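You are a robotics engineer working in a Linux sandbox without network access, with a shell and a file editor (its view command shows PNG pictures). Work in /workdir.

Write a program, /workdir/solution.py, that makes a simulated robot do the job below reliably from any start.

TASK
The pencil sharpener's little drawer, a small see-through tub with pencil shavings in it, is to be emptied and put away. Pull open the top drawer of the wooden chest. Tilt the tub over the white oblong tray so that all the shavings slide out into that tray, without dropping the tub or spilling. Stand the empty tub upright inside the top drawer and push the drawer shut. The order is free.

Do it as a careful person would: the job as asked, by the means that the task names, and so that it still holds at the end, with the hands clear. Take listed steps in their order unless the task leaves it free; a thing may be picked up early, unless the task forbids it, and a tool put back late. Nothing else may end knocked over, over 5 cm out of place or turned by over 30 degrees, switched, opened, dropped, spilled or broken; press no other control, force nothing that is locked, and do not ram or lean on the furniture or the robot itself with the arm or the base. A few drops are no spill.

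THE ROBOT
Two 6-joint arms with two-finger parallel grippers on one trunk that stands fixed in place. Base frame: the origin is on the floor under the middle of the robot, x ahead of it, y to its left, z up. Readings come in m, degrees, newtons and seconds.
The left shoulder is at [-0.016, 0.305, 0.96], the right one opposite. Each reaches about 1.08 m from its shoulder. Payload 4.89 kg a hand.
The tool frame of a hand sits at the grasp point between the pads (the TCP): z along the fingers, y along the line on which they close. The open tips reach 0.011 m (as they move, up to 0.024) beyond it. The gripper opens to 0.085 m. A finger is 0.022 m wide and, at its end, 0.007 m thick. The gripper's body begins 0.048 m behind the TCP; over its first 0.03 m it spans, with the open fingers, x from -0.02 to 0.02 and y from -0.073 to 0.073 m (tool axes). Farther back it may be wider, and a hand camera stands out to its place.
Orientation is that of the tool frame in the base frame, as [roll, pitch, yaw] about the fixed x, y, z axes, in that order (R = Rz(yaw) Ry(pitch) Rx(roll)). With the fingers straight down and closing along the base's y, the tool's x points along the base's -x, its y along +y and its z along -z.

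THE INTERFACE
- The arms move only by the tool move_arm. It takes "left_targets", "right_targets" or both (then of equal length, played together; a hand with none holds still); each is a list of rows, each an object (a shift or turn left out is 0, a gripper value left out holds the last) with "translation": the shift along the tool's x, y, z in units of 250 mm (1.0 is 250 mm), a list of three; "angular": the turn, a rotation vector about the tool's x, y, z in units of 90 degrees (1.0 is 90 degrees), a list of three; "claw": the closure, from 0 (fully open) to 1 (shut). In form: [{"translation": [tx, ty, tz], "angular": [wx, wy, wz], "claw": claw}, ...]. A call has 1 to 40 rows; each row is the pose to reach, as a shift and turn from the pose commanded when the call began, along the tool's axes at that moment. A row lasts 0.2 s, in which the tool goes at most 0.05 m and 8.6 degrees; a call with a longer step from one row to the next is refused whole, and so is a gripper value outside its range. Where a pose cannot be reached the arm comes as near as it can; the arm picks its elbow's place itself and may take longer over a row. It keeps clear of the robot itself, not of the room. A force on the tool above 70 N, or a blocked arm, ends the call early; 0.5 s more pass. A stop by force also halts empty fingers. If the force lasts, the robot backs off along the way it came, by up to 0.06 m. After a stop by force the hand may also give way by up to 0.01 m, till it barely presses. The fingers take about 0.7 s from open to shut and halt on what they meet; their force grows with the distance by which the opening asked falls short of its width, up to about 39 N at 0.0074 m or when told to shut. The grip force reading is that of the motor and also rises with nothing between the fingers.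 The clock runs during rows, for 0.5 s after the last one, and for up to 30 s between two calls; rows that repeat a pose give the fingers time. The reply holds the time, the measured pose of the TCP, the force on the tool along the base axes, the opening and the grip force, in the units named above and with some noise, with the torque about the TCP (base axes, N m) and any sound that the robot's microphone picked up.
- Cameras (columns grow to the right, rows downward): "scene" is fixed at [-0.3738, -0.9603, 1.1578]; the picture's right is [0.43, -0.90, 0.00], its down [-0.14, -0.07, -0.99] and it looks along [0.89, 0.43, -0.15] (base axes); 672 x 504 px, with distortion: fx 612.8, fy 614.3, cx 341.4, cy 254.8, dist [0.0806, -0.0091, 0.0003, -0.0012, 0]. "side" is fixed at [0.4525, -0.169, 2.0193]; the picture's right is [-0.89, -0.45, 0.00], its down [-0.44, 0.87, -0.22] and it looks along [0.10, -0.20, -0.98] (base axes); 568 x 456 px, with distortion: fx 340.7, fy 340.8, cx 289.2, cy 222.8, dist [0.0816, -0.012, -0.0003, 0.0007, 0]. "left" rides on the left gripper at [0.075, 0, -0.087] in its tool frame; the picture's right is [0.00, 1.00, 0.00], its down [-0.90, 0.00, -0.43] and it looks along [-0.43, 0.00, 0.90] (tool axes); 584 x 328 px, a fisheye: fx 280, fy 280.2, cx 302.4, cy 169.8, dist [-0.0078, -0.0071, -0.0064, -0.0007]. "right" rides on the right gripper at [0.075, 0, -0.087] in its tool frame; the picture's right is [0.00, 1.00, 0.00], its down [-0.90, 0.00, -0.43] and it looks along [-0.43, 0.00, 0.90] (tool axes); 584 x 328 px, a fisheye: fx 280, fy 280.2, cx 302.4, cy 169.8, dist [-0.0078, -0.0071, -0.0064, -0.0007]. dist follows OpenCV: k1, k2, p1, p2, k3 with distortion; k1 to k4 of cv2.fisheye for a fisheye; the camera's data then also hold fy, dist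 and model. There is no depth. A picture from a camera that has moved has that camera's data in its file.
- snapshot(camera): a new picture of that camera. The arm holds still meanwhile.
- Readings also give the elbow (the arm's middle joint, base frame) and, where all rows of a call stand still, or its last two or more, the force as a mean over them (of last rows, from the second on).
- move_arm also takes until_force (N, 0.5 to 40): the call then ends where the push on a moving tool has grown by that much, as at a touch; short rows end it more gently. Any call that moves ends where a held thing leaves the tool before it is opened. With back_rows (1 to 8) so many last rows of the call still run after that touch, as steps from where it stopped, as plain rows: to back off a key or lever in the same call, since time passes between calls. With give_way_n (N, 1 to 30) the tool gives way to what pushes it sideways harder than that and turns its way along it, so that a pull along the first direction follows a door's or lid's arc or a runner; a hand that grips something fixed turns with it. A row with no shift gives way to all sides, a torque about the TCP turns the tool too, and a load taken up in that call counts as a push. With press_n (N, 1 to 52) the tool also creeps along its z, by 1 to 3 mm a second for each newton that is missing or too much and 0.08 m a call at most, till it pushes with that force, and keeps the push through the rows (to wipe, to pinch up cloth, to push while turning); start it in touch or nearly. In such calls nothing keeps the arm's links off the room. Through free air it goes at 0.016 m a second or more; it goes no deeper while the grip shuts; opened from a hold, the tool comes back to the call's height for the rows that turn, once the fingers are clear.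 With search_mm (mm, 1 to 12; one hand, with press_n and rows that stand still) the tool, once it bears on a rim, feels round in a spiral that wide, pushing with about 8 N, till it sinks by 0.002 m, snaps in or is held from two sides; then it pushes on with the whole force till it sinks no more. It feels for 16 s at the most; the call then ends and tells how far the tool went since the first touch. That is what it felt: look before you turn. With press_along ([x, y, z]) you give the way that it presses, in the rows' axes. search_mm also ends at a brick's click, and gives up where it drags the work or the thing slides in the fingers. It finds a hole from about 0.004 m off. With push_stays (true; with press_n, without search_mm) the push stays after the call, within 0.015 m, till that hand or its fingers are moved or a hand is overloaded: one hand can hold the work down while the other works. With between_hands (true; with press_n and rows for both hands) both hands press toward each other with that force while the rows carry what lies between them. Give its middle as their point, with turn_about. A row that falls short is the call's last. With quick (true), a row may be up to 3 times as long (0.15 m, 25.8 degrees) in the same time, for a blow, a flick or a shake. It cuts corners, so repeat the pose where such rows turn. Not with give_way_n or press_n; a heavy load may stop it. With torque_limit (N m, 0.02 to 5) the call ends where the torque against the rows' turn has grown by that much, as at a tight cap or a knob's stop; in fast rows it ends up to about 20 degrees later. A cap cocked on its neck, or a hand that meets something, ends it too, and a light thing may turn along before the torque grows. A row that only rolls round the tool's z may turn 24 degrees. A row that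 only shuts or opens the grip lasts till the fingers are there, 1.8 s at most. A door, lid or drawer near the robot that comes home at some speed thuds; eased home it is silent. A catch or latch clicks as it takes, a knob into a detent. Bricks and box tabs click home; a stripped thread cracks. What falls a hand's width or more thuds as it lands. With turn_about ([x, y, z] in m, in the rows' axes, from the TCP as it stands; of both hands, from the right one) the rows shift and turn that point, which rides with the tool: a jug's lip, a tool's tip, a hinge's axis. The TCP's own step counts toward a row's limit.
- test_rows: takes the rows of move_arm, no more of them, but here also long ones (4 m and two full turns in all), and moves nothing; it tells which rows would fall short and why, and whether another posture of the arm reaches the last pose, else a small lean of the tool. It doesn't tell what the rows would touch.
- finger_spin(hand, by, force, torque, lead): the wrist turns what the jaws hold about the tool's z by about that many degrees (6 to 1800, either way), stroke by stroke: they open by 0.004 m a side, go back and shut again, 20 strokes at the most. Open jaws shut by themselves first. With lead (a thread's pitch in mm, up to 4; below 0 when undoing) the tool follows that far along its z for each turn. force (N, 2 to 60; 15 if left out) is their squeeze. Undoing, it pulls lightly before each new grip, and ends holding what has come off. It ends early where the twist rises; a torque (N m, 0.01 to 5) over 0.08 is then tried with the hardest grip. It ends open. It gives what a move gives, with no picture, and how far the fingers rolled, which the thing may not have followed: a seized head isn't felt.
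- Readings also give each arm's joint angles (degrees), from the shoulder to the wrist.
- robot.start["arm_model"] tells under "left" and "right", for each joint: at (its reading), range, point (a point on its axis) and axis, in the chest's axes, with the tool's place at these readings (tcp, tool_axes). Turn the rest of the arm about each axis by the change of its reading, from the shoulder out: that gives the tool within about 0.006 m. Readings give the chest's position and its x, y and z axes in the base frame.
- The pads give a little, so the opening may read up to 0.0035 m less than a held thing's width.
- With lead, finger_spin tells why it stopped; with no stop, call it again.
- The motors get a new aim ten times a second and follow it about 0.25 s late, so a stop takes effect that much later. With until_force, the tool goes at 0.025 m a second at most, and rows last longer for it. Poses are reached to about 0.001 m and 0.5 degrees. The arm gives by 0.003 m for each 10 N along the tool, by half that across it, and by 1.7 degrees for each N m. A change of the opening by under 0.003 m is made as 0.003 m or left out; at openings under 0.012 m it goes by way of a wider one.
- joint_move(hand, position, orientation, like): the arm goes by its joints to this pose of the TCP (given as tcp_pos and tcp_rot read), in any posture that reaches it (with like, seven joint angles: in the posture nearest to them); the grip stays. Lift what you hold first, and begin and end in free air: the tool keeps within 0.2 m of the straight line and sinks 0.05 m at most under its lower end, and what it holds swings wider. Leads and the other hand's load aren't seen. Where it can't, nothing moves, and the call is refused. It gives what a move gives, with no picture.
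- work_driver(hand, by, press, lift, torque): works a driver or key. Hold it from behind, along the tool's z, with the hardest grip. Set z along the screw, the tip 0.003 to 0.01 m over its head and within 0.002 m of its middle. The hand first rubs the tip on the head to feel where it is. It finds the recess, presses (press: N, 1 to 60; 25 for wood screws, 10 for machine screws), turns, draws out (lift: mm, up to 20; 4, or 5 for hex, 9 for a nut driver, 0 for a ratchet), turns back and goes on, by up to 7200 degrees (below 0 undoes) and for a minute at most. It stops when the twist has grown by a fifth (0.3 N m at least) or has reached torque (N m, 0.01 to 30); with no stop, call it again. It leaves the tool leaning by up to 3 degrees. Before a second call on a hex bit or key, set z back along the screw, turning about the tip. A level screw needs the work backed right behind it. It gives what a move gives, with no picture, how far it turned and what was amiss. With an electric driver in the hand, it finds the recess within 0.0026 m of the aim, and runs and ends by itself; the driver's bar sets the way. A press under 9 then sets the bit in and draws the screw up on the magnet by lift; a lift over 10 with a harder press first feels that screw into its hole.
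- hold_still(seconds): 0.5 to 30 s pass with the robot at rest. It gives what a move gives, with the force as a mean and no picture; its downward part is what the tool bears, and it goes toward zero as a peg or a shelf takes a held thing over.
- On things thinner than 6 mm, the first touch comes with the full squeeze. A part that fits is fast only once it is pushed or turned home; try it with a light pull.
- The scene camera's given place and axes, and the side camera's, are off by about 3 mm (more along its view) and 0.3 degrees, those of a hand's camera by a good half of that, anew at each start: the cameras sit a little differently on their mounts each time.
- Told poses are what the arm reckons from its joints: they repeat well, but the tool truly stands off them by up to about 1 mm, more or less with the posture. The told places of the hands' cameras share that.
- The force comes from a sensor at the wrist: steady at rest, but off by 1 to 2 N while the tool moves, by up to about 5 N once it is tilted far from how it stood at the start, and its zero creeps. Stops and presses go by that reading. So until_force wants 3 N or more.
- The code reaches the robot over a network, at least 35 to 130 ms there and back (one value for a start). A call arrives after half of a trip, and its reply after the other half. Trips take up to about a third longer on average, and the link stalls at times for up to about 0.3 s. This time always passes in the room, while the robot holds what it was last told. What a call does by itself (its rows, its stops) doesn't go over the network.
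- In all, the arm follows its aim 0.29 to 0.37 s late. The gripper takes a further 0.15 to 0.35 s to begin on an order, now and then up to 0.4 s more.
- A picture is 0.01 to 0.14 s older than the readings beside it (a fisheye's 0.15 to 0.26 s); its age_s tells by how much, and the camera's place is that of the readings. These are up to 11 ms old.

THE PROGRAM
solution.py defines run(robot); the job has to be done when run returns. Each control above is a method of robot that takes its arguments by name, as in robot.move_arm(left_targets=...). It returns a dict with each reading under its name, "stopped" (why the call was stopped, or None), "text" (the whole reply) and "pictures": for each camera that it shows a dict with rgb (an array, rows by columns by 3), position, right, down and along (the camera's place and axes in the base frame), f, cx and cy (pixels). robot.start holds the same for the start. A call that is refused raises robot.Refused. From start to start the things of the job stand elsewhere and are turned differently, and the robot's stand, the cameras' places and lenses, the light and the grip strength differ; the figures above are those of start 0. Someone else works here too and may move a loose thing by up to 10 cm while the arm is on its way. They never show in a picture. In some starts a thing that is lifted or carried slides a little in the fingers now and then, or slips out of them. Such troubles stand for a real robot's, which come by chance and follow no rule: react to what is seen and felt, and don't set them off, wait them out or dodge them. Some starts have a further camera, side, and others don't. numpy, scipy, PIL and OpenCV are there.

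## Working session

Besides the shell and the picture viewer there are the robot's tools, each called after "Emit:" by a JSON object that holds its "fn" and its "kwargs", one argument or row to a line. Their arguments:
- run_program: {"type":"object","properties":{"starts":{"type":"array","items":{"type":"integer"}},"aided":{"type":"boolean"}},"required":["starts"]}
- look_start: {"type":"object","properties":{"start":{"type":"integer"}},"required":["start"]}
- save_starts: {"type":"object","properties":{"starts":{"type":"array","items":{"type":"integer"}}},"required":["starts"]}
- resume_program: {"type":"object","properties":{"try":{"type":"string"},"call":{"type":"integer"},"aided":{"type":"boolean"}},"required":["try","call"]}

Start 0 reads:
clock: 0.0
left_tcp_pos: [0.4743, -0.0115, 1.1562]
left_tcp_rot: [180.0, 0.0, -180.0]
left_contact_force: [0.0, 0.0, 0.0]
left_ft_torque: [0.0, 0.0, 0.0]
left_width: 0.085
left_grasp_force: 0.2
left_joint angles: [33.2, 12.5, 0.0, 74.2, 86.6, 90.0, 33.2]
left_elbow: [0.133, 0.3641, 1.3749]
right_tcp_pos: [0.377, -0.4946, 1.2007]
right_tcp_rot: [-179.9, 0.0, -180.0]
right_contact_force: [0.0, 0.0, 0.0]
right_ft_torque: [0.0, 0.0, 0.0]
right_width: 0.085
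right_grasp_force: 0.0
right_joint angles: [-37.5, -25.4, 0.0, 100.8, 75.5, 90.1, -37.5]
right_elbow: [-0.0799, -0.304, 1.3441]
chest position: [-0.0, 0.0001, 0.9599]
chest axes: [[1.0, 0.0002, 0.0], [-0.0002, 1.0, 0.0], [0.0, 0.0, 1.0]]
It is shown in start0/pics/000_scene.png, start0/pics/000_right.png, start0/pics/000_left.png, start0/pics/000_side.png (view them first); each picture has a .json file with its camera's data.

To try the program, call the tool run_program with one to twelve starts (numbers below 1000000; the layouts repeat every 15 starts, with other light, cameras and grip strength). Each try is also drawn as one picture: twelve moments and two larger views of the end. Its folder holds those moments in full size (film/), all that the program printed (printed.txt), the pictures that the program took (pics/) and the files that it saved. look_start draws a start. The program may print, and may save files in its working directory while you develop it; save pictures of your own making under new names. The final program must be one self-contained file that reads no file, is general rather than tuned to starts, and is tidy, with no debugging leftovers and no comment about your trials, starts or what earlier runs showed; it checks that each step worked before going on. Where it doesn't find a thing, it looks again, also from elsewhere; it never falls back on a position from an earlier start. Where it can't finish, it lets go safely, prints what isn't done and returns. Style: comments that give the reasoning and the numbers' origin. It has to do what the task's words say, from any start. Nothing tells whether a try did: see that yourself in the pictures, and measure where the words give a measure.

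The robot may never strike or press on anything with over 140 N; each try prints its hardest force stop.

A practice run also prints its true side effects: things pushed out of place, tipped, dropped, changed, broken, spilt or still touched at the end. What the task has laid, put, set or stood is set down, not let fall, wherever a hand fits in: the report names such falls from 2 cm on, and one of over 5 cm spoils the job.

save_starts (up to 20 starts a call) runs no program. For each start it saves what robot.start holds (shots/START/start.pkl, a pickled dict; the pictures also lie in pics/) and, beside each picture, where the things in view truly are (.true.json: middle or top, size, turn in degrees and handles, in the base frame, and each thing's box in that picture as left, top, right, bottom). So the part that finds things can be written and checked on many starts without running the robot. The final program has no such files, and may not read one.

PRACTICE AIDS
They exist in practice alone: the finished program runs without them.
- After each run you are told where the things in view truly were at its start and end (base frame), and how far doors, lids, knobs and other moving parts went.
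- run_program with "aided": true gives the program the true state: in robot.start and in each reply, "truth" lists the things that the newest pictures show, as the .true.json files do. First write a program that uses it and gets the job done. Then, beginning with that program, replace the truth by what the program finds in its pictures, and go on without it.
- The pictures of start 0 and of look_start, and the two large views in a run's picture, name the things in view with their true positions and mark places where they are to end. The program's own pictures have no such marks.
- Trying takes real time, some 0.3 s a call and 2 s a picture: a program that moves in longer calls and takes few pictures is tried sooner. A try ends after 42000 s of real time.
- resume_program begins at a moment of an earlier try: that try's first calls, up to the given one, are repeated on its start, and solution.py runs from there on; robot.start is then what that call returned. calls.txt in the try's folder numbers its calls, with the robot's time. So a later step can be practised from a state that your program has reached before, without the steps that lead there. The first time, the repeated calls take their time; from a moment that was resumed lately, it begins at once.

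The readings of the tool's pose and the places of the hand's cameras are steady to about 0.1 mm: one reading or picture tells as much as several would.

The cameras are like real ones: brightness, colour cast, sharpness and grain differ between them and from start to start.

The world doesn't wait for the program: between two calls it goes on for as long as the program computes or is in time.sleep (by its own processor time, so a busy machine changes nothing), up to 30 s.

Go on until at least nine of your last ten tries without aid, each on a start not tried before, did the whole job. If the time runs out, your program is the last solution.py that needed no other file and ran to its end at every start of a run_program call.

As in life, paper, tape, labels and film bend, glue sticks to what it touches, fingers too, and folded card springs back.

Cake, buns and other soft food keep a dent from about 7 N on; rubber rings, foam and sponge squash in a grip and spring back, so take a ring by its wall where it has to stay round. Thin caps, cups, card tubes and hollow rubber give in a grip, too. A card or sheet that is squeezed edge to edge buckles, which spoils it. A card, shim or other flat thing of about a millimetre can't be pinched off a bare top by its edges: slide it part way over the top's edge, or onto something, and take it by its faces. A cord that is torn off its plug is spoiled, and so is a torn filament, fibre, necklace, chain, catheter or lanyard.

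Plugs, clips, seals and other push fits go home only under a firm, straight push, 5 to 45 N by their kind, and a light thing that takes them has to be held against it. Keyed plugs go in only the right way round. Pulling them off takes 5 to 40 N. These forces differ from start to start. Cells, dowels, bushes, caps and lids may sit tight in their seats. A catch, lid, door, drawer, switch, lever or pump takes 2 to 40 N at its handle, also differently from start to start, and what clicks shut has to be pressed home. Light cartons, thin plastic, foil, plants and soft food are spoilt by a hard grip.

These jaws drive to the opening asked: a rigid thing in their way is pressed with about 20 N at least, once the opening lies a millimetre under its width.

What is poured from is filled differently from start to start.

```bash
cd /workdir && ls -laR . | head -50 && cat start0/pics/*.json && nproc && python3 -c "import cv2, numpy, scipy; print(cv2.__version__, numpy.__version__, scipy.__version__)"; python3 --version
```

```text
.:
total 16
drwxr-xr-x  4 agent agent 4096 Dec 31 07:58 .
drwxr-xr-x 22 root  root  4096 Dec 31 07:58 ..
drwxr-xr-x  2 agent agent 4096 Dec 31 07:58 pics
drwxr-xr-x  3 agent agent 4096 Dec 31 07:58 start0

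./pics:
total 8
drwxr-xr-x 2 agent agent 4096 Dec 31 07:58 .
drwxr-xr-x 4 agent agent 4096 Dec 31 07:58 ..

./start0:
total 12
drwxr-xr-x 3 agent agent 4096 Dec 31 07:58 .
drwxr-xr-x 4 agent agent 4096 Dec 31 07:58 ..
drwxr-xr-x 2 agent agent 4096 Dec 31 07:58 pics

./start0/pics:
total 1272
drwxr-xr-x 2 agent agent   4096 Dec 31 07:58 .
drwxr-xr-x 3 agent agent   4096 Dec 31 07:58 ..
-rw-r--r-- 1 agent agent    273 Jan  1  1970 000_left.json
-rw-r--r-- 1 agent agent 230350 Jan  1  1970 000_left.png
-rw-r--r-- 1 agent agent    277 Jan  1  1970 000_right.json
-rw-r--r-- 1 agent agent 282439 Jan  1  1970 000_right.png
-rw-r--r-- 1 agent agent    278 Jan  1  1970 000_scene.json
-rw-r--r-- 1 agent agent 383987 Jan  1  1970 000_scene.png
-rw-r--r-- 1 agent agent    277 Jan  1  1970 000_side.json
-rw-r--r-- 1 agent agent 374332 Jan  1  1970 000_side.png
{"position": [0.3996, -0.0113, 1.2441], "right": [-0.0006, 1.0, -0.001], "down": [0.9033, 0.001, 0.429], "along": [0.429, -0.0006, -0.9033], "f": 280.0, "cx": 302.4, "cy": 169.8, "fy": 280.2, "dist": [-0.0078, -0.0071, -0.0064, -0.0007], "model": "fisheye", "age_s": 0.184}{"position": [0.3027, -0.4938, 1.2879], "right": [-0.0002, 1.0, -0.0017], "down": [0.9035, 0.0009, 0.4287], "along": [0.4287, -0.0015, -0.9035], "f": 280.0, "cx": 302.4, "cy": 169.8, "fy": 280.2, "dist": [-0.0078, -0.0071, -0.0064, -0.0007], "model": "fisheye", "age_s": 0.197}{"position": [-0.3738, -0.9603, 1.1578], "right": [0.4345, -0.9007, 0.0], "down": [-0.1386, -0.0669, -0.9881], "along": [0.8899, 0.4293, -0.1539], "f": 612.8, "cx": 341.4, "cy": 254.8, "fy": 614.3, "dist": [0.0806, -0.0091, 0.0003, -0.0012, 0], "model": "radial", "age_s": 0.09}{"position": [0.4525, -0.169, 2.0193], "right": [-0.8921, -0.4519, 0.0], "down": [-0.4409, 0.8703, -0.2195], "along":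 [0.0992, -0.1958, -0.9756], "f": 340.7, "cx": 289.2, "cy": 222.8, "fy": 340.8, "dist": [0.0816, -0.012, -0.0003, 0.0007, 0], "model": "radial", "age_s": 0.076}2
4.12.0 2.3.5 1.16.1
Python 3.13.15
```

View /workdir/start0/pics/000_scene.png

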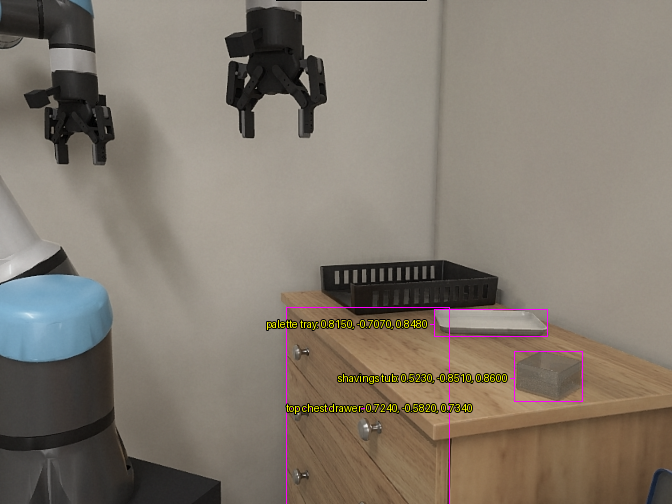

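View /workdir/start0/pics/000_right.png

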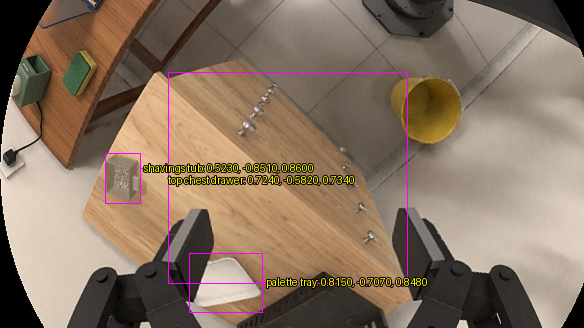

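View /workdir/start0/pics/000_left.png

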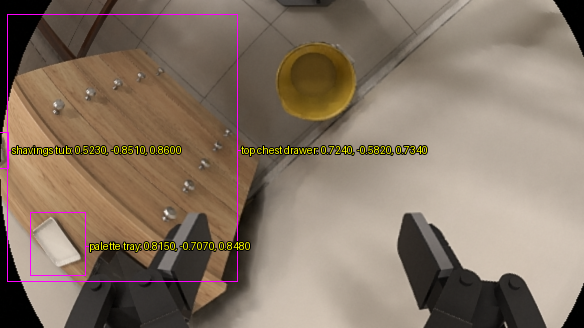

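View /workdir/start0/pics/000_side.png

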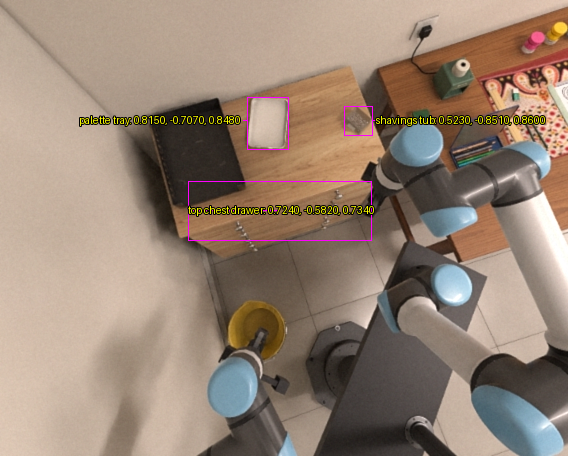

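Emit:
{"fn": "save_starts", "kwargs": {
  "starts": [0,1,2,3,4,5,6,7,8,9,10,11,12,13,14,15,16,17,18,19]
}}

```text
shots/0: start.pkl, pics/000_scene.true.json, pics/000_right.true.json, pics/000_left.true.json, pics/000_side.true.json
shots/1: start.pkl, pics/000_scene.true.json, pics/000_right.true.json, pics/000_left.true.json, pics/000_side.true.json
shots/2: start.pkl, pics/000_scene.true.json, pics/000_right.true.json, pics/000_left.true.json, pics/000_side.true.json
shots/3: start.pkl, pics/000_scene.true.json, pics/000_right.true.json, pics/000_left.true.json, pics/000_side.true.json
shots/4: start.pkl, pics/000_scene.true.json, pics/000_right.true.json, pics/000_left.true.json, pics/000_side.true.json
shots/5: start.pkl, pics/000_scene.true.json, pics/000_right.true.json, pics/000_left.true.json, pics/000_side.true.json
shots/6: start.pkl, pics/000_scene.true.json, pics/000_right.true.json, pics/000_left.true.json, pics/000_side.true.json
shots/7: start.pkl, pics/000_scene.true.json, pics/000_right.true.json, pics/000_left.true.json, pics/000_side.true.json
shots/8: start.pkl, pics/000_scene.true.json, pics/000_right.true.json, pics/000_left.true.json, pics/000_side.true.json
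shots/9: start.pkl, pics/000_scene.true.json, pics/000_right.true.json, pics/000_left.true.json, pics/000_side.true.json
shots/10: start.pkl, pics/000_scene.true.json, pics/000_right.true.json, pics/000_left.true.json, pics/000_side.true.json
shots/11: start.pkl, pics/000_scene.true.json, pics/000_right.true.json, pics/000_left.true.json, pics/000_side.true.json
shots/12: start.pkl, pics/000_scene.true.json, pics/000_right.true.json, pics/000_left.true.json, pics/000_side.true.json
shots/13: start.pkl, pics/000_scene.true.json, pics/000_right.true.json, pics/000_left.true.json, pics/000_side.true.json
shots/14: start.pkl, pics/000_scene.true.json, pics/000_right.true.json, pics/000_left.true.json, pics/000_side.true.json
shots/15: start.pkl, pics/000_scene.true.json, pics/000_right.true.json, pics/000_left.true.json, pics/000_side.true.json
shots/16: start.pkl, pics/000_scene.true.json, pics/000_right.true.json, pics/000_left.true.json, pics/000_side.true.json
shots/17: start.pkl, pics/000_scene.true.json, pics/000_right.true.json, pics/000_left.true.json, pics/000_side.true.json
shots/18: start.pkl, pics/000_scene.true.json, pics/000_right.true.json, pics/000_left.true.json, pics/000_side.true.json
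shots/19: start.pkl, pics/000_scene.true.json, pics/000_right.true.json, pics/000_left.true.json, pics/000_side.true.json
```

```bash
cd /workdir && ls shots/0 shots/0/pics; cat shots/0/pics/000_side.true.json; echo; cat shots/0/pics/000_scene.true.json; echo; python3 -c "
import pickle
d=pickle.load(open('shots/0/start.pkl','rb'))
for k,v in d.items():
    if k=='pictures':
        for c,p in v.items():
            print(c,{kk:(vv if kk!='rgb' else vv.shape) for kk,vv in p.items()})
    else: print(k,repr(v))
"
```

```text
shots/0:
pics
start.pkl

shots/0/pics:
000_left.json
000_left.png
000_left.true.json
000_right.json
000_right.png
000_right.true.json
000_scene.json
000_scene.png
000_scene.true.json
000_side.json
000_side.png
000_side.true.json
{"time_s": 0.0, "things": [{"name": "top chest drawer", "centre": [0.724, -0.582, 0.734], "handles": [[0.743, -0.317, 0.75], [0.459, -0.602, 0.75]], "moves": "slides", "axis": [-0.71, 0.71, 0.0], "now": 0.0, "shut_open": [0.0, 0.343], "box": [188, 181, 371, 240]}, {"name": "shavings tub", "centre": [0.523, -0.851, 0.86], "size": [0.076, 0.078, 0.04], "yaw": 163.0, "tilt": 0, "foot_top_z": [0.84, 0.88], "box": [344, 106, 372, 135]}, {"name": "palette tray", "centre": [0.815, -0.707, 0.848], "size": [0.2, 0.14, 0.016], "yaw": -67.0, "tilt": 0, "foot_top_z": [0.84, 0.856], "box": [247, 97, 288, 149]}]}
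{"time_s": 0.0, "things": [{"name": "top chest drawer", "centre": [0.724, -0.582, 0.734], "handles": [[0.743, -0.317, 0.75], [0.459, -0.602, 0.75]], "moves": "slides", "axis": [-0.71, 0.71, 0.0], "now": 0.0, "shut_open": [0.0, 0.343], "box": [286, 307, 449, 510]}, {"name": "shavings tub", "centre": [0.523, -0.851, 0.86], "size": [0.076, 0.078, 0.04], "yaw": 163.0, "tilt": 0, "foot_top_z": [0.84, 0.88], "box": [514, 351, 582, 401]}, {"name": "palette tray", "centre": [0.815, -0.707, 0.848], "size": [0.2, 0.14, 0.016], "yaw": -67.0, "tilt": 0, "foot_top_z": [0.84, 0.856], "box": [434, 309, 547, 336]}]}
stopped None
text 'clock: 0.0\nleft_tcp_pos: [0.4743, -0.0115, 1.1562]\nleft_tcp_rot: [180.0, 0.0, -180.0]\nleft_contact_force: [0.0, 0.0, 0.0]\nleft_ft_torque: [0.0, 0.0, 0.0]\nleft_width: 0.085\nleft_grasp_force: 0.2\nleft_joint angles: [33.2, 12.5, 0.0, 74.2, 86.6, 90.0, 33.2]\nleft_elbow: [0.133, 0.3641, 1.3749]\nright_tcp_pos: [0.377, -0.4946, 1.2007]\nright_tcp_rot: [-179.9, 0.0, -180.0]\nright_contact_force: [0.0, 0.0, 0.0]\nright_ft_torque: [0.0, 0.0, 0.0]\nright_width: 0.085\nright_grasp_force: 0.0\nright_joint angles: [-37.5, -25.4, 0.0, 100.8, 75.5, 90.1, -37.5]\nright_elbow: [-0.0799, -0.304, 1.3441]\nchest position: [-0.0, 0.0001, 0.9599]\nchest axes: [[1.0, 0.0002, 0.0], [-0.0002, 1.0, 0.0], [0.0, 0.0, 1.0]]'
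clock 0.0
left_tcp_pos [0.4743, -0.0115, 1.1562]
left_tcp_rot [180.0, 0.0, -180.0]
left_contact_force [0.0, 0.0, 0.0]
left_ft_torque [0.0, 0.0, 0.0]
left_width 0.085
left_grasp_force 0.2
left_joint angles [33.2, 12.5, 0.0, 74.2, 86.6, 90.0, 33.2]
left_elbow [0.133, 0.3641, 1.3749]
right_tcp_pos [0.377, -0.4946, 1.2007]
right_tcp_rot [-179.9, 0.0, -180.0]
right_contact_force [0.0, 0.0, 0.0]
right_ft_torque [0.0, 0.0, 0.0]
right_width 0.085
right_grasp_force 0.0
right_joint angles [-37.5, -25.4, 0.0, 100.8, 75.5, 90.1, -37.5]
right_elbow [-0.0799, -0.304, 1.3441]
chest position [-0.0, 0.0001, 0.9599]
chest axes [[1.0, 0.0002, 0.0], [-0.0002, 1.0, 0.0], [0.0, 0.0, 1.0]]
scene {'position': array([-0.3738, -0.9603,  1.1578]), 'right': array([ 0.4345, -0.9007,  0.    ]), 'down': array([-0.1386, -0.0669, -0.9881]), 'along': array([ 0.8899,  0.4293, -0.1539]), 'f': 612.8, 'cx': 341.4, 'cy': 254.8, 'fy': 614.3, 'dist': array([ 0.0806, -0.0091,  0.0003, -0.0012,  0.    ]), 'model': 'radial', 'age_s': 0.09, 'rgb': (504, 672, 3)}
right {'position': array([ 0.3027, -0.4938,  1.2879]), 'right': array([-2.0e-04,  1.0e+00, -1.7e-03]), 'down': array([9.035e-01, 9.000e-04, 4.287e-01]), 'along': array([ 0.4287, -0.0015, -0.9035]), 'f': 280.0, 'cx': 302.4, 'cy': 169.8, 'fy': 280.2, 'dist': array([-0.0078, -0.0071, -0.0064, -0.0007]), 'model': 'fisheye', 'age_s': 0.197, 'rgb': (328, 584, 3)}
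left {'position': array([ 0.3996, -0.0113,  1.2441]), 'right': array([-6.e-04,  1.e+00, -1.e-03]), 'down': array([0.9033, 0.001 , 0.429 ]), 'along': array([ 4.290e-01, -6.000e-04, -9.033e-01]), 'f': 280.0, 'cx': 302.4, 'cy': 169.8, 'fy': 280.2, 'dist': array([-0.0078, -0.0071, -0.0064, -0.0007]), 'model': 'fisheye', 'age_s': 0.184, 'rgb': (328, 584, 3)}
side {'position': array([ 0.4525, -0.169 ,  2.0193]), 'right': array([-0.8921, -0.4519,  0.    ]), 'down': array([-0.4409,  0.8703, -0.2195]), 'along': array([ 0.0992, -0.1958, -0.9756]), 'f': 340.7, 'cx': 289.2, 'cy': 222.8, 'fy': 340.8, 'dist': array([ 0.0816, -0.012 , -0.0003,  0.0007,  0.    ]), 'model': 'radial', 'age_s': 0.076, 'rgb': (456, 568, 3)}
arm_model {'left': {'at': [33.23, 12.47, 0.0, 74.16, 86.6, 89.99, 33.25], 'range': [[-170.0, 170.0], [-95.0, 112.0], [0.0, 0.0], [2.0, 164.0], [-66.0, 273.0], [-170.0, 170.0], [-175.0, 175.0]], 'point': [[0.06, 0.42, 0.0], [-0.0156, 0.3046, 0.0], [-0.0156, 0.3046, 0.0], [0.1329, 0.3639, 0.415], [0.4602, 0.1494, 0.4381], [0.3906, 0.0432, 0.4381], [0.4742, -0.0116, 0.338]], 'axis': [[0.0, 0.0, -1.0], [0.5481, 0.8364, 0.0], [0.0, 0.0, 0.0], [0.5481, 0.8364, 0.0], [-0.5481, -0.8364, 0.0], [0.8364, -0.5481, -0.0003], [0.0003, -0.0001, 1.0]], 'slides': [False, False, False, False, False, False, False], 'tcp': [0.4742, -0.0116, 0.196], 'tool_axes': [[-1.0, -0.0003, 0.0003], [-0.0003, 1.0, 0.0001], [-0.0003, 0.0001, -1.0]]}, 'right': {'at': [-37.47, -25.4, 0.0, 100.84, 75.45, 90.06, -37.48], 'range': [[-170.0, 170.0], [-95.0, 112.0], [0.0, 0.0], [2.0, 164.0], [-66.0, 273.0], [-170.0, 170.0], [-175.0, 175.0]], 'point': [[0.06, -0.42, 0.0], [0.144, -0.3105, 0.0], [0.144, -0.3105, 0.0], [-0.0804, -0.3035, 0.3839], [0.2207, -0.5344, 0.4825], [0.298, -0.4336, 0.4825], [0.3773, -0.4945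, 0.3825]], 'axis': [[0.0, 0.0, 1.0], [0.6084, 0.7937, 0.0], [0.0, 0.0, 0.0], [0.6084, 0.7937, 0.0], [-0.6084, -0.7937, 0.0], [-0.7937, 0.6084, -0.0003], [-0.0004, -0.001, -1.0]], 'slides': [False, False, False, False, False, False, False], 'tcp': [0.3772, -0.4946, 0.2404], 'tool_axes': [[-1.0, -0.0001, 0.0004], [-0.0001, 1.0, -0.001], [-0.0004, -0.001, -1.0]]}}
```

```bash
cd /workdir && cat > summ.py <<'E'
import pickle, json, glob, sys, numpy as np
for s in sorted(int(p.split('/')[1]) for p in glob.glob('shots/*')):
    d=pickle.load(open(f'shots/{s}/start.pkl','rb'))
    T={}
    seen={}
    for f in glob.glob(f'shots/{s}/pics/*.true.json'):
        for t in json.load(open(f))['things']:
            T[t['name']]=t
            seen.setdefault(t['name'],[]).append(f.split('_')[-1].split('.')[0])
    print('==',s,list(d['pictures']), 'L',d['left_tcp_pos'],d['left_tcp_rot'],'R',d['right_tcp_pos'],d['right_tcp_rot'],'chest',d['chest position'],'scene',d['pictures']['scene']['position'])
    for n,t in sorted(T.items()):
        print('   ',n,{k:v for k,v in t.items() if k not in('name','box','moves','tilt')},sorted(seen[n]))
E
python3 summ.py
```

```text
== 0 ['scene', 'right', 'left', 'side'] L [0.4743, -0.0115, 1.1562] [180.0, 0.0, -180.0] R [0.377, -0.4946, 1.2007] [-179.9, 0.0, -180.0] chest [-0.0, 0.0001, 0.9599] scene [-0.3738 -0.9603  1.1578]
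    palette tray {'centre': [0.815, -0.707, 0.848], 'size': [0.2, 0.14, 0.016], 'yaw': -67.0, 'foot_top_z': [0.84, 0.856]} ['left', 'right', 'scene', 'side']
    shavings tub {'centre': [0.523, -0.851, 0.86], 'size': [0.076, 0.078, 0.04], 'yaw': 163.0, 'foot_top_z': [0.84, 0.88]} ['left', 'right', 'scene', 'side']
    top chest drawer {'centre': [0.724, -0.582, 0.734], 'handles': [[0.743, -0.317, 0.75], [0.459, -0.602, 0.75]], 'axis': [-0.71, 0.71, 0.0], 'now': 0.0, 'shut_open': [0.0, 0.343]} ['left', 'right', 'scene', 'side']
== 1 ['scene', 'right', 'left', 'side'] L [0.4947, 0.2647, 1.1925] [180.0, 0.0, 180.0] R [0.5357, -0.1647, 1.1291] [180.0, 0.0, -180.0] chest [0.0, -0.0001, 0.9599] scene [ 0.0513 -0.6594  1.3674]
    palette tray {'centre': [0.86, 0.0, 0.848], 'size': [0.2, 0.14, 0.016], 'yaw': 76.0, 'foot_top_z': [0.84, 0.856]} ['left', 'right', 'scene', 'side']
    shavings tub {'centre': [0.849, -0.213, 0.86], 'size': [0.076, 0.078, 0.04], 'yaw': 56.0, 'foot_top_z': [0.84, 0.88]} ['left', 'right', 'scene', 'side']
    top chest drawer {'centre': [0.923, 0.1, 0.734], 'handles': [[0.75, 0.301, 0.75], [0.75, -0.101, 0.75]], 'axis': [-1.0, 0.0, 0.0], 'now': 0.0, 'shut_open': [0.0, 0.343]} ['left', 'right', 'scene', 'side']
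== 2 ['scene', 'right', 'left', 'side'] L [0.441, 0.3451, 1.2344] [-180.0, 0.0, 180.0] R [0.4692, -0.0716, 1.1598] [-180.0, 0.1, -180.0] chest [-0.0001, 0.0, 0.9599] scene [ 0.1082 -0.6509  1.3695]
    palette tray {'centre': [0.882, 0.118, 0.848], 'size': [0.2, 0.14, 0.016], 'yaw': 110.0, 'foot_top_z': [0.84, 0.856]} ['left', 'right', 'scene', 'side']
    shavings tub {'centre': [1.051, -0.148, 0.86], 'size': [0.076, 0.078, 0.04], 'yaw': 28.0, 'foot_top_z': [0.84, 0.88]} ['left', 'right', 'scene', 'side']
    top chest drawer {'centre': [0.923, 0.15, 0.734], 'handles': [[0.75, 0.351, 0.75], [0.75, -0.051, 0.75]], 'axis': [-1.0, 0.0, 0.0], 'now': 0.0, 'shut_open': [0.0, 0.343]} ['left', 'right', 'scene', 'side']
== 3 ['scene', 'right', 'left', 'side'] L [0.5266, 0.1927, 1.1443] [180.0, 0.0, -180.0] R [0.5321, -0.1768, 1.1681] [180.0, 0.0, -180.0] chest [0.0001, 0.0, 0.9601] scene [ 0.5967 -0.9663  1.1485]
    palette tray {'centre': [0.872, -0.201, 0.848], 'size': [0.2, 0.14, 0.016], 'yaw': -13.0, 'foot_top_z': [0.84, 0.856]} ['left', 'right', 'scene', 'side']
    shavings tub {'centre': [1.048, -0.094, 0.86], 'size': [0.076, 0.078, 0.04], 'yaw': 104.0, 'foot_top_z': [0.84, 0.88]} ['left', 'right', 'scene', 'side']
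    top chest drawer {'centre': [0.923, 0.1, 0.734], 'handles': [[0.75, 0.301, 0.75], [0.75, -0.101, 0.75]], 'axis': [-1.0, 0.0, 0.0], 'now': 0.0, 'shut_open': [0.0, 0.343]} ['left', 'right', 'scene', 'side']
== 4 ['scene', 'right', 'left', 'side'] L [0.4792, 0.291, 1.181] [180.0, 0.0, -180.0] R [0.4684, -0.0749, 1.1412] [180.0, 0.1, 180.0] chest [0.0, -0.0, 0.9599] scene [ 0.0085 -1.0649  1.3279]
    palette tray {'centre': [1.044, 0.045, 0.848], 'size': [0.2, 0.14, 0.016], 'yaw': 84.0, 'foot_top_z': [0.84, 0.856]} ['left', 'right', 'scene', 'side']
    shavings tub {'centre': [0.951, -0.183, 0.86], 'size': [0.076, 0.078, 0.04], 'yaw': -153.0, 'foot_top_z': [0.84, 0.88]} ['left', 'right', 'scene', 'side']
    top chest drawer {'centre': [0.873, 0.15, 0.734], 'handles': [[0.7, 0.351, 0.75], [0.7, -0.051, 0.75]], 'axis': [-1.0, 0.0, 0.0], 'now': 0.0, 'shut_open': [0.0, 0.343]} ['left', 'right', 'scene', 'side']
== 5 ['scene', 'right', 'left', 'side'] L [0.5075, 0.2382, 1.2142] [180.0, 0.0, 180.0] R [0.4455, -0.163, 1.2174] [180.0, 0.1, -180.0] chest [-0.0001, 0.0, 0.9599] scene [ 0.2775 -0.804   1.389 ]
    palette tray {'centre': [0.96, 0.015, 0.848], 'size': [0.2, 0.14, 0.016], 'yaw': 15.0, 'foot_top_z': [0.84, 0.856]} ['left', 'right', 'scene', 'side']
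    shavings tub {'centre': [0.82, -0.239, 0.86], 'size': [0.076, 0.078, 0.04], 'yaw': -156.0, 'foot_top_z': [0.84, 0.88]} ['left', 'right', 'scene', 'side']
    top chest drawer {'centre': [0.923, 0.1, 0.734], 'handles': [[0.75, 0.301, 0.75], [0.75, -0.101, 0.75]], 'axis': [-1.0, 0.0, 0.0], 'now': 0.0, 'shut_open': [0.0, 0.343]} ['left', 'right', 'scene', 'side']
== 6 ['scene', 'right', 'left', 'side'] L [0.4769, 0.2957, 1.2181] [-179.9, 0.0, 179.9] R [0.4628, -0.1027, 1.1793] [180.0, 0.0, 180.0] chest [0.0, -0.0001, 0.96] scene [ 0.1063 -0.7944  1.1984]
    palette tray {'centre': [0.893, 0.075, 0.848], 'size': [0.2, 0.14, 0.016], 'yaw': -158.0, 'foot_top_z': [0.84, 0.856]} ['left', 'right', 'scene', 'side']
    shavings tub {'centre': [0.894, -0.104, 0.86], 'size': [0.076, 0.078, 0.04], 'yaw': -121.0, 'foot_top_z': [0.84, 0.88]} ['left', 'right', 'scene', 'side']
    top chest drawer {'centre': [0.873, 0.1, 0.734], 'handles': [[0.7, 0.301, 0.75], [0.7, -0.101, 0.75]], 'axis': [-1.0, 0.0, 0.0], 'now': 0.0, 'shut_open': [0.0, 0.343]} ['left', 'right', 'scene', 'side']
== 7 ['scene', 'right', 'left', 'side'] L [0.4306, 0.1988, 1.2357] [180.0, 0.0, -180.0] R [0.4643, -0.0979, 1.1768] [-180.0, 0.1, -180.0] chest [-0.0, 0.0001, 0.9599] scene [-0.1445 -1.4879  1.469 ]
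    palette tray {'centre': [0.9, 0.043, 0.848], 'size': [0.2, 0.14, 0.016], 'yaw': 50.0, 'foot_top_z': [0.84, 0.856]} ['left', 'right', 'scene', 'side']
    shavings tub {'centre': [1.029, -0.252, 0.86], 'size': [0.076, 0.078, 0.04], 'yaw': 13.0, 'foot_top_z': [0.84, 0.88]} ['left', 'right', 'scene', 'side']
    top chest drawer {'centre': [0.823, 0.1, 0.734], 'handles': [[0.65, 0.301, 0.75], [0.65, -0.101, 0.75]], 'axis': [-1.0, 0.0, 0.0], 'now': 0.0, 'shut_open': [0.0, 0.343]} ['left', 'right', 'scene', 'side']
== 8 ['scene', 'right', 'left', 'side'] L [0.488, 0.2756, 1.2238] [-180.0, 0.0, 180.0] R [0.5287, -0.185, 1.1471] [179.9, 0.0, -179.9] chest [0.0001, 0.0001, 0.96] scene [ 0.1199 -0.7048  1.2562]
    palette tray {'centre': [0.932, -0.048, 0.848], 'size': [0.2, 0.14, 0.016], 'yaw': -85.0, 'foot_top_z': [0.84, 0.856]} ['left', 'right', 'scene', 'side']
    shavings tub {'centre': [0.796, -0.074, 0.86], 'size': [0.076, 0.078, 0.04], 'yaw': 179.0, 'foot_top_z': [0.84, 0.88]} ['left', 'right', 'scene', 'side']
    top chest drawer {'centre': [0.923, 0.15, 0.734], 'handles': [[0.75, 0.351, 0.75], [0.75, -0.051, 0.75]], 'axis': [-1.0, 0.0, 0.0], 'now': 0.0, 'shut_open': [0.0, 0.343]} ['left', 'right', 'scene', 'side']
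== 9 ['scene', 'right', 'left', 'side'] L [0.3832, -0.0613, 1.1792] [-179.9, 0.0, 180.0] R [0.3358, -0.4491, 1.161] [-180.0, 0.0, 180.0] chest [-0.0001, -0.0001, 0.9603] scene [-0.2999 -1.0447  1.1735]
    palette tray {'centre': [0.815, -0.718, 0.848], 'size': [0.2, 0.14, 0.016], 'yaw': -1.0, 'foot_top_z': [0.84, 0.856]} ['left', 'right', 'scene', 'side']
    shavings tub {'centre': [0.572, -0.791, 0.86], 'size': [0.076, 0.078, 0.04], 'yaw': -34.0, 'foot_top_z': [0.84, 0.88]} ['left', 'right', 'scene', 'side']
    top chest drawer {'centre': [0.724, -0.582, 0.734], 'handles': [[0.743, -0.317, 0.75], [0.459, -0.602, 0.75]], 'axis': [-0.71, 0.71, 0.0], 'now': 0.0, 'shut_open': [0.0, 0.343]} ['left', 'right', 'scene', 'side']
== 10 ['scene', 'right', 'left', 'side'] L [0.5129, 0.3765, 1.1342] [180.0, 0.0, 180.0] R [0.3823, -0.0656, 1.2146] [-179.9, -0.1, 180.0] chest [0.0001, 0.0, 0.9601] scene [ 0.2287 -0.7809  1.217 ]
    palette tray {'centre': [0.924, 0.064, 0.848], 'size': [0.2, 0.14, 0.016], 'yaw': -171.0, 'foot_top_z': [0.84, 0.856]} ['left', 'right', 'scene', 'side']
    shavings tub {'centre': [1.015, -0.133, 0.86], 'size': [0.076, 0.078, 0.04], 'yaw': 18.0, 'foot_top_z': [0.84, 0.88]} ['left', 'right', 'scene', 'side']
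    top chest drawer {'centre': [0.923, 0.15, 0.734], 'handles': [[0.75, 0.351, 0.75], [0.75, -0.051, 0.75]], 'axis': [-1.0, 0.0, 0.0], 'now': 0.0, 'shut_open': [0.0, 0.343]} ['left', 'right', 'scene', 'side']
== 11 ['scene', 'right', 'left', 'side'] L [0.5031, 0.2473, 1.1653] [-180.0, -0.1, -180.0] R [0.5186, -0.2127, 1.2145] [180.0, 0.0, -180.0] chest [0.0002, -0.0001, 0.9601] scene [ 0.4474 -0.9112  1.2274]
    palette tray {'centre': [0.958, 0.036, 0.848], 'size': [0.2, 0.14, 0.016], 'yaw': 55.0, 'foot_top_z': [0.84, 0.856]} ['left', 'right', 'scene', 'side']
    shavings tub {'centre': [0.899, -0.249, 0.86], 'size': [0.076, 0.078, 0.04], 'yaw': 130.0, 'foot_top_z': [0.84, 0.88]} ['left', 'right', 'scene', 'side']
    top chest drawer {'centre': [0.973, 0.1, 0.734], 'handles': [[0.8, 0.301, 0.75], [0.8, -0.101, 0.75]], 'axis': [-1.0, 0.0, 0.0], 'now': 0.0, 'shut_open': [0.0, 0.343]} ['left', 'right', 'scene', 'side']
== 12 ['scene', 'right', 'left', 'side'] L [0.4938, 0.2639, 1.1517] [-180.0, 0.0, 180.0] R [0.541, -0.1465, 1.1276] [-180.0, 0.0, 180.0] chest [0.0, 0.0002, 0.9599] scene [ 0.1612 -0.7776  1.4066]
    palette tray {'centre': [0.972, -0.147, 0.848], 'size': [0.2, 0.14, 0.016], 'yaw': 104.0, 'foot_top_z': [0.84, 0.856]} ['left', 'right', 'scene', 'side']
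    shavings tub {'centre': [0.79, -0.069, 0.86], 'size': [0.076, 0.078, 0.04], 'yaw': 61.0, 'foot_top_z': [0.84, 0.88]} ['left', 'right', 'scene', 'side']
    top chest drawer {'centre': [0.823, 0.1, 0.734], 'handles': [[0.65, 0.301, 0.75], [0.65, -0.101, 0.75]], 'axis': [-1.0, 0.0, 0.0], 'now': 0.0, 'shut_open': [0.0, 0.343]} ['left', 'right', 'scene', 'side']
== 13 ['scene', 'right', 'left', 'side'] L [0.5533, 0.301, 1.1334] [-180.0, 0.0, 180.0] R [0.4641, -0.0988, 1.1828] [180.0, 0.1, -180.0] chest [-0.0001, 0.0, 0.9602] scene [ 0.1052 -0.7408  1.401 ]
    palette tray {'centre': [0.949, 0.045, 0.848], 'size': [0.2, 0.14, 0.016], 'yaw': -37.0, 'foot_top_z': [0.84, 0.856]} ['left', 'right', 'scene', 'side']
    shavings tub {'centre': [0.801, -0.136, 0.86], 'size': [0.076, 0.078, 0.04], 'yaw': 176.0, 'foot_top_z': [0.84, 0.88]} ['left', 'right', 'scene', 'side']
    top chest drawer {'centre': [0.823, 0.1, 0.734], 'handles': [[0.65, 0.301, 0.75], [0.65, -0.101, 0.75]], 'axis': [-1.0, 0.0, 0.0], 'now': 0.0, 'shut_open': [0.0, 0.343]} ['left', 'right', 'scene', 'side']
== 14 ['scene', 'right', 'left', 'side'] L [0.3822, -0.0672, 1.1967] [180.0, 0.0, -180.0] R [0.129, -0.7802, 1.1743] [-179.9, 0.0, 179.9] chest [-0.0, -0.0001, 0.9599] scene [-1.3383 -0.6991  1.212 ]
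    palette tray {'centre': [0.154, -1.128, 0.848], 'size': [0.2, 0.14, 0.016], 'yaw': 86.0, 'foot_top_z': [0.84, 0.856]} ['left', 'right', 'scene', 'side']
    shavings tub {'centre': [0.057, -0.866, 0.86], 'size': [0.076, 0.078, 0.04], 'yaw': 101.0, 'foot_top_z': [0.84, 0.88]} ['left', 'right', 'scene', 'side']
    top chest drawer {'centre': [0.15, -0.973, 0.734], 'handles': [[0.351, -0.8, 0.75], [-0.051, -0.8, 0.75]], 'axis': [0.0, 1.0, 0.0], 'now': 0.0, 'shut_open': [0.0, 0.343]} ['left', 'right', 'scene', 'side']
== 15 ['scene', 'right', 'left', 'side'] L [0.4719, -0.0486, 1.1568] [180.0, 0.0, -180.0] R [0.3276, -0.4547, 1.1754] [180.0, 0.1, 180.0] chest [-0.0001, -0.0, 0.9601] scene [-0.2486 -1.1317  1.1713]
    palette tray {'centre': [0.815, -0.707, 0.848], 'size': [0.2, 0.14, 0.016], 'yaw': -67.0, 'foot_top_z': [0.84, 0.856]} ['left', 'right', 'scene', 'side']
    shavings tub {'centre': [0.523, -0.851, 0.86], 'size': [0.076, 0.078, 0.04], 'yaw': 163.0, 'foot_top_z': [0.84, 0.88]} ['left', 'right', 'scene', 'side']
    top chest drawer {'centre': [0.724, -0.582, 0.734], 'handles': [[0.743, -0.317, 0.75], [0.459, -0.602, 0.75]], 'axis': [-0.71, 0.71, 0.0], 'now': 0.0, 'shut_open': [0.0, 0.343]} ['left', 'right', 'scene', 'side']
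== 16 ['scene', 'right', 'left', 'side'] L [0.4925, 0.2686, 1.2074] [-180.0, 0.1, -180.0] R [0.4461, -0.1606, 1.2249] [-180.0, 0.0, -179.9] chest [-0.0001, -0.0, 0.96] scene [ 0.455  -0.8629  1.3953]
    palette tray {'centre': [0.86, 0.0, 0.848], 'size': [0.2, 0.14, 0.016], 'yaw': 76.0, 'foot_top_z': [0.84, 0.856]} ['left', 'right', 'scene', 'side']
    shavings tub {'centre': [0.849, -0.213, 0.86], 'size': [0.076, 0.078, 0.04], 'yaw': 56.0, 'foot_top_z': [0.84, 0.88]} ['left', 'right', 'scene', 'side']
    top chest drawer {'centre': [0.923, 0.1, 0.734], 'handles': [[0.75, 0.301, 0.75], [0.75, -0.101, 0.75]], 'axis': [-1.0, 0.0, 0.0], 'now': 0.0, 'shut_open': [0.0, 0.343]} ['left', 'right', 'scene', 'side']
== 17 ['scene', 'right', 'left', 'side'] L [0.6074, 0.4357, 1.1463] [180.0, 0.1, -180.0] R [0.4597, -0.1159, 1.2247] [-180.0, 0.0, -180.0] chest [-0.0001, -0.0, 0.96] scene [ 0.0172 -1.0057  1.444 ]
    palette tray {'centre': [0.882, 0.118, 0.848], 'size': [0.2, 0.14, 0.016], 'yaw': 110.0, 'foot_top_z': [0.84, 0.856]} ['left', 'right', 'scene', 'side']
    shavings tub {'centre': [1.051, -0.149, 0.86], 'size': [0.076, 0.078, 0.04], 'yaw': 28.0, 'foot_top_z': [0.84, 0.88]} ['left', 'right', 'scene', 'side']
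    top chest drawer {'centre': [0.923, 0.15, 0.734], 'handles': [[0.75, 0.351, 0.75], [0.75, -0.051, 0.75]], 'axis': [-1.0, 0.0, 0.0], 'now': 0.0, 'shut_open': [0.0, 0.343]} ['left', 'right', 'scene', 'side']
== 18 ['scene', 'right', 'left', 'side'] L [0.563, 0.3291, 1.1957] [180.0, 0.0, 180.0] R [0.5393, -0.1543, 1.163] [-180.0, 0.0, -179.9] chest [-0.0001, 0.0002, 0.9599] scene [-0.02   -0.6813  1.1301]
    palette tray {'centre': [0.872, -0.201, 0.848], 'size': [0.2, 0.14, 0.016], 'yaw': -13.0, 'foot_top_z': [0.84, 0.856]} ['left', 'right', 'scene', 'side']
    shavings tub {'centre': [1.048, -0.094, 0.86], 'size': [0.076, 0.078, 0.04], 'yaw': 104.0, 'foot_top_z': [0.84, 0.88]} ['left', 'right', 'scene', 'side']
    top chest drawer {'centre': [0.923, 0.1, 0.734], 'handles': [[0.75, 0.301, 0.75], [0.75, -0.101, 0.75]], 'axis': [-1.0, 0.0, 0.0], 'now': 0.0, 'shut_open': [0.0, 0.343]} ['left', 'right', 'scene', 'side']
== 19 ['scene', 'right', 'left', 'side'] L [0.5037, 0.2464, 1.2077] [-180.0, 0.0, -180.0] R [0.5381, -0.1568, 1.1544] [-180.0, 0.0, -180.0] chest [-0.0001, -0.0, 0.9598] scene [ 0.3534 -0.806   1.3617]
    palette tray {'centre': [1.044, 0.045, 0.848], 'size': [0.2, 0.14, 0.016], 'yaw': 84.0, 'foot_top_z': [0.84, 0.856]} ['left', 'right', 'scene', 'side']
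    shavings tub {'centre': [0.951, -0.183, 0.86], 'size': [0.076, 0.078, 0.04], 'yaw': -153.0, 'foot_top_z': [0.84, 0.88]} ['left', 'right', 'scene', 'side']
    top chest drawer {'centre': [0.873, 0.15, 0.734], 'handles': [[0.7, 0.351, 0.75], [0.7, -0.051, 0.75]], 'axis': [-1.0, 0.0, 0.0], 'now': 0.0, 'shut_open': [0.0, 0.343]} ['left', 'right', 'scene', 'side']
```

```bash
cd /workdir && mkdir -p view && cat > mont.py <<'E'
import pickle, numpy as np, cv2, sys
def mont(ims,cols,scale=1.0):
    h=max(i.shape[0] for i in ims); w=max(i.shape[1] for i in ims)
    rows=(len(ims)+cols-1)//cols
    out=np.zeros((rows*h,cols*w,3),np.uint8)
    for k,i in enumerate(ims):
        out[(k//cols)*h:(k//cols)*h+i.shape[0],(k%cols)*w:(k%cols)*w+i.shape[1]]=i
    return cv2.resize(out,None,fx=scale,fy=scale,interpolation=cv2.INTER_AREA if scale<1 else cv2.INTER_CUBIC)
if __name__=='__main__':
  for cam in ['scene','side','left','right']:
    ims=[]
    for s in range(15):
        d=pickle.load(open(f'shots/{s}/start.pkl','rb'))
        if cam in d['pictures']:
            im=d['pictures'][cam]['rgb'][:,:,::-1].copy()
            cv2.putText(im,str(s),(10,40),0,1.2,(0,0,255),3)
            ims.append(im)
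    cv2.imwrite(f'view/all_{cam}.png',mont(ims,4 if cam in('scene','side') else 3,0.72 if cam in('scene','side') else 0.9))
E
python3 mont.py
```

```text
(no output)
```

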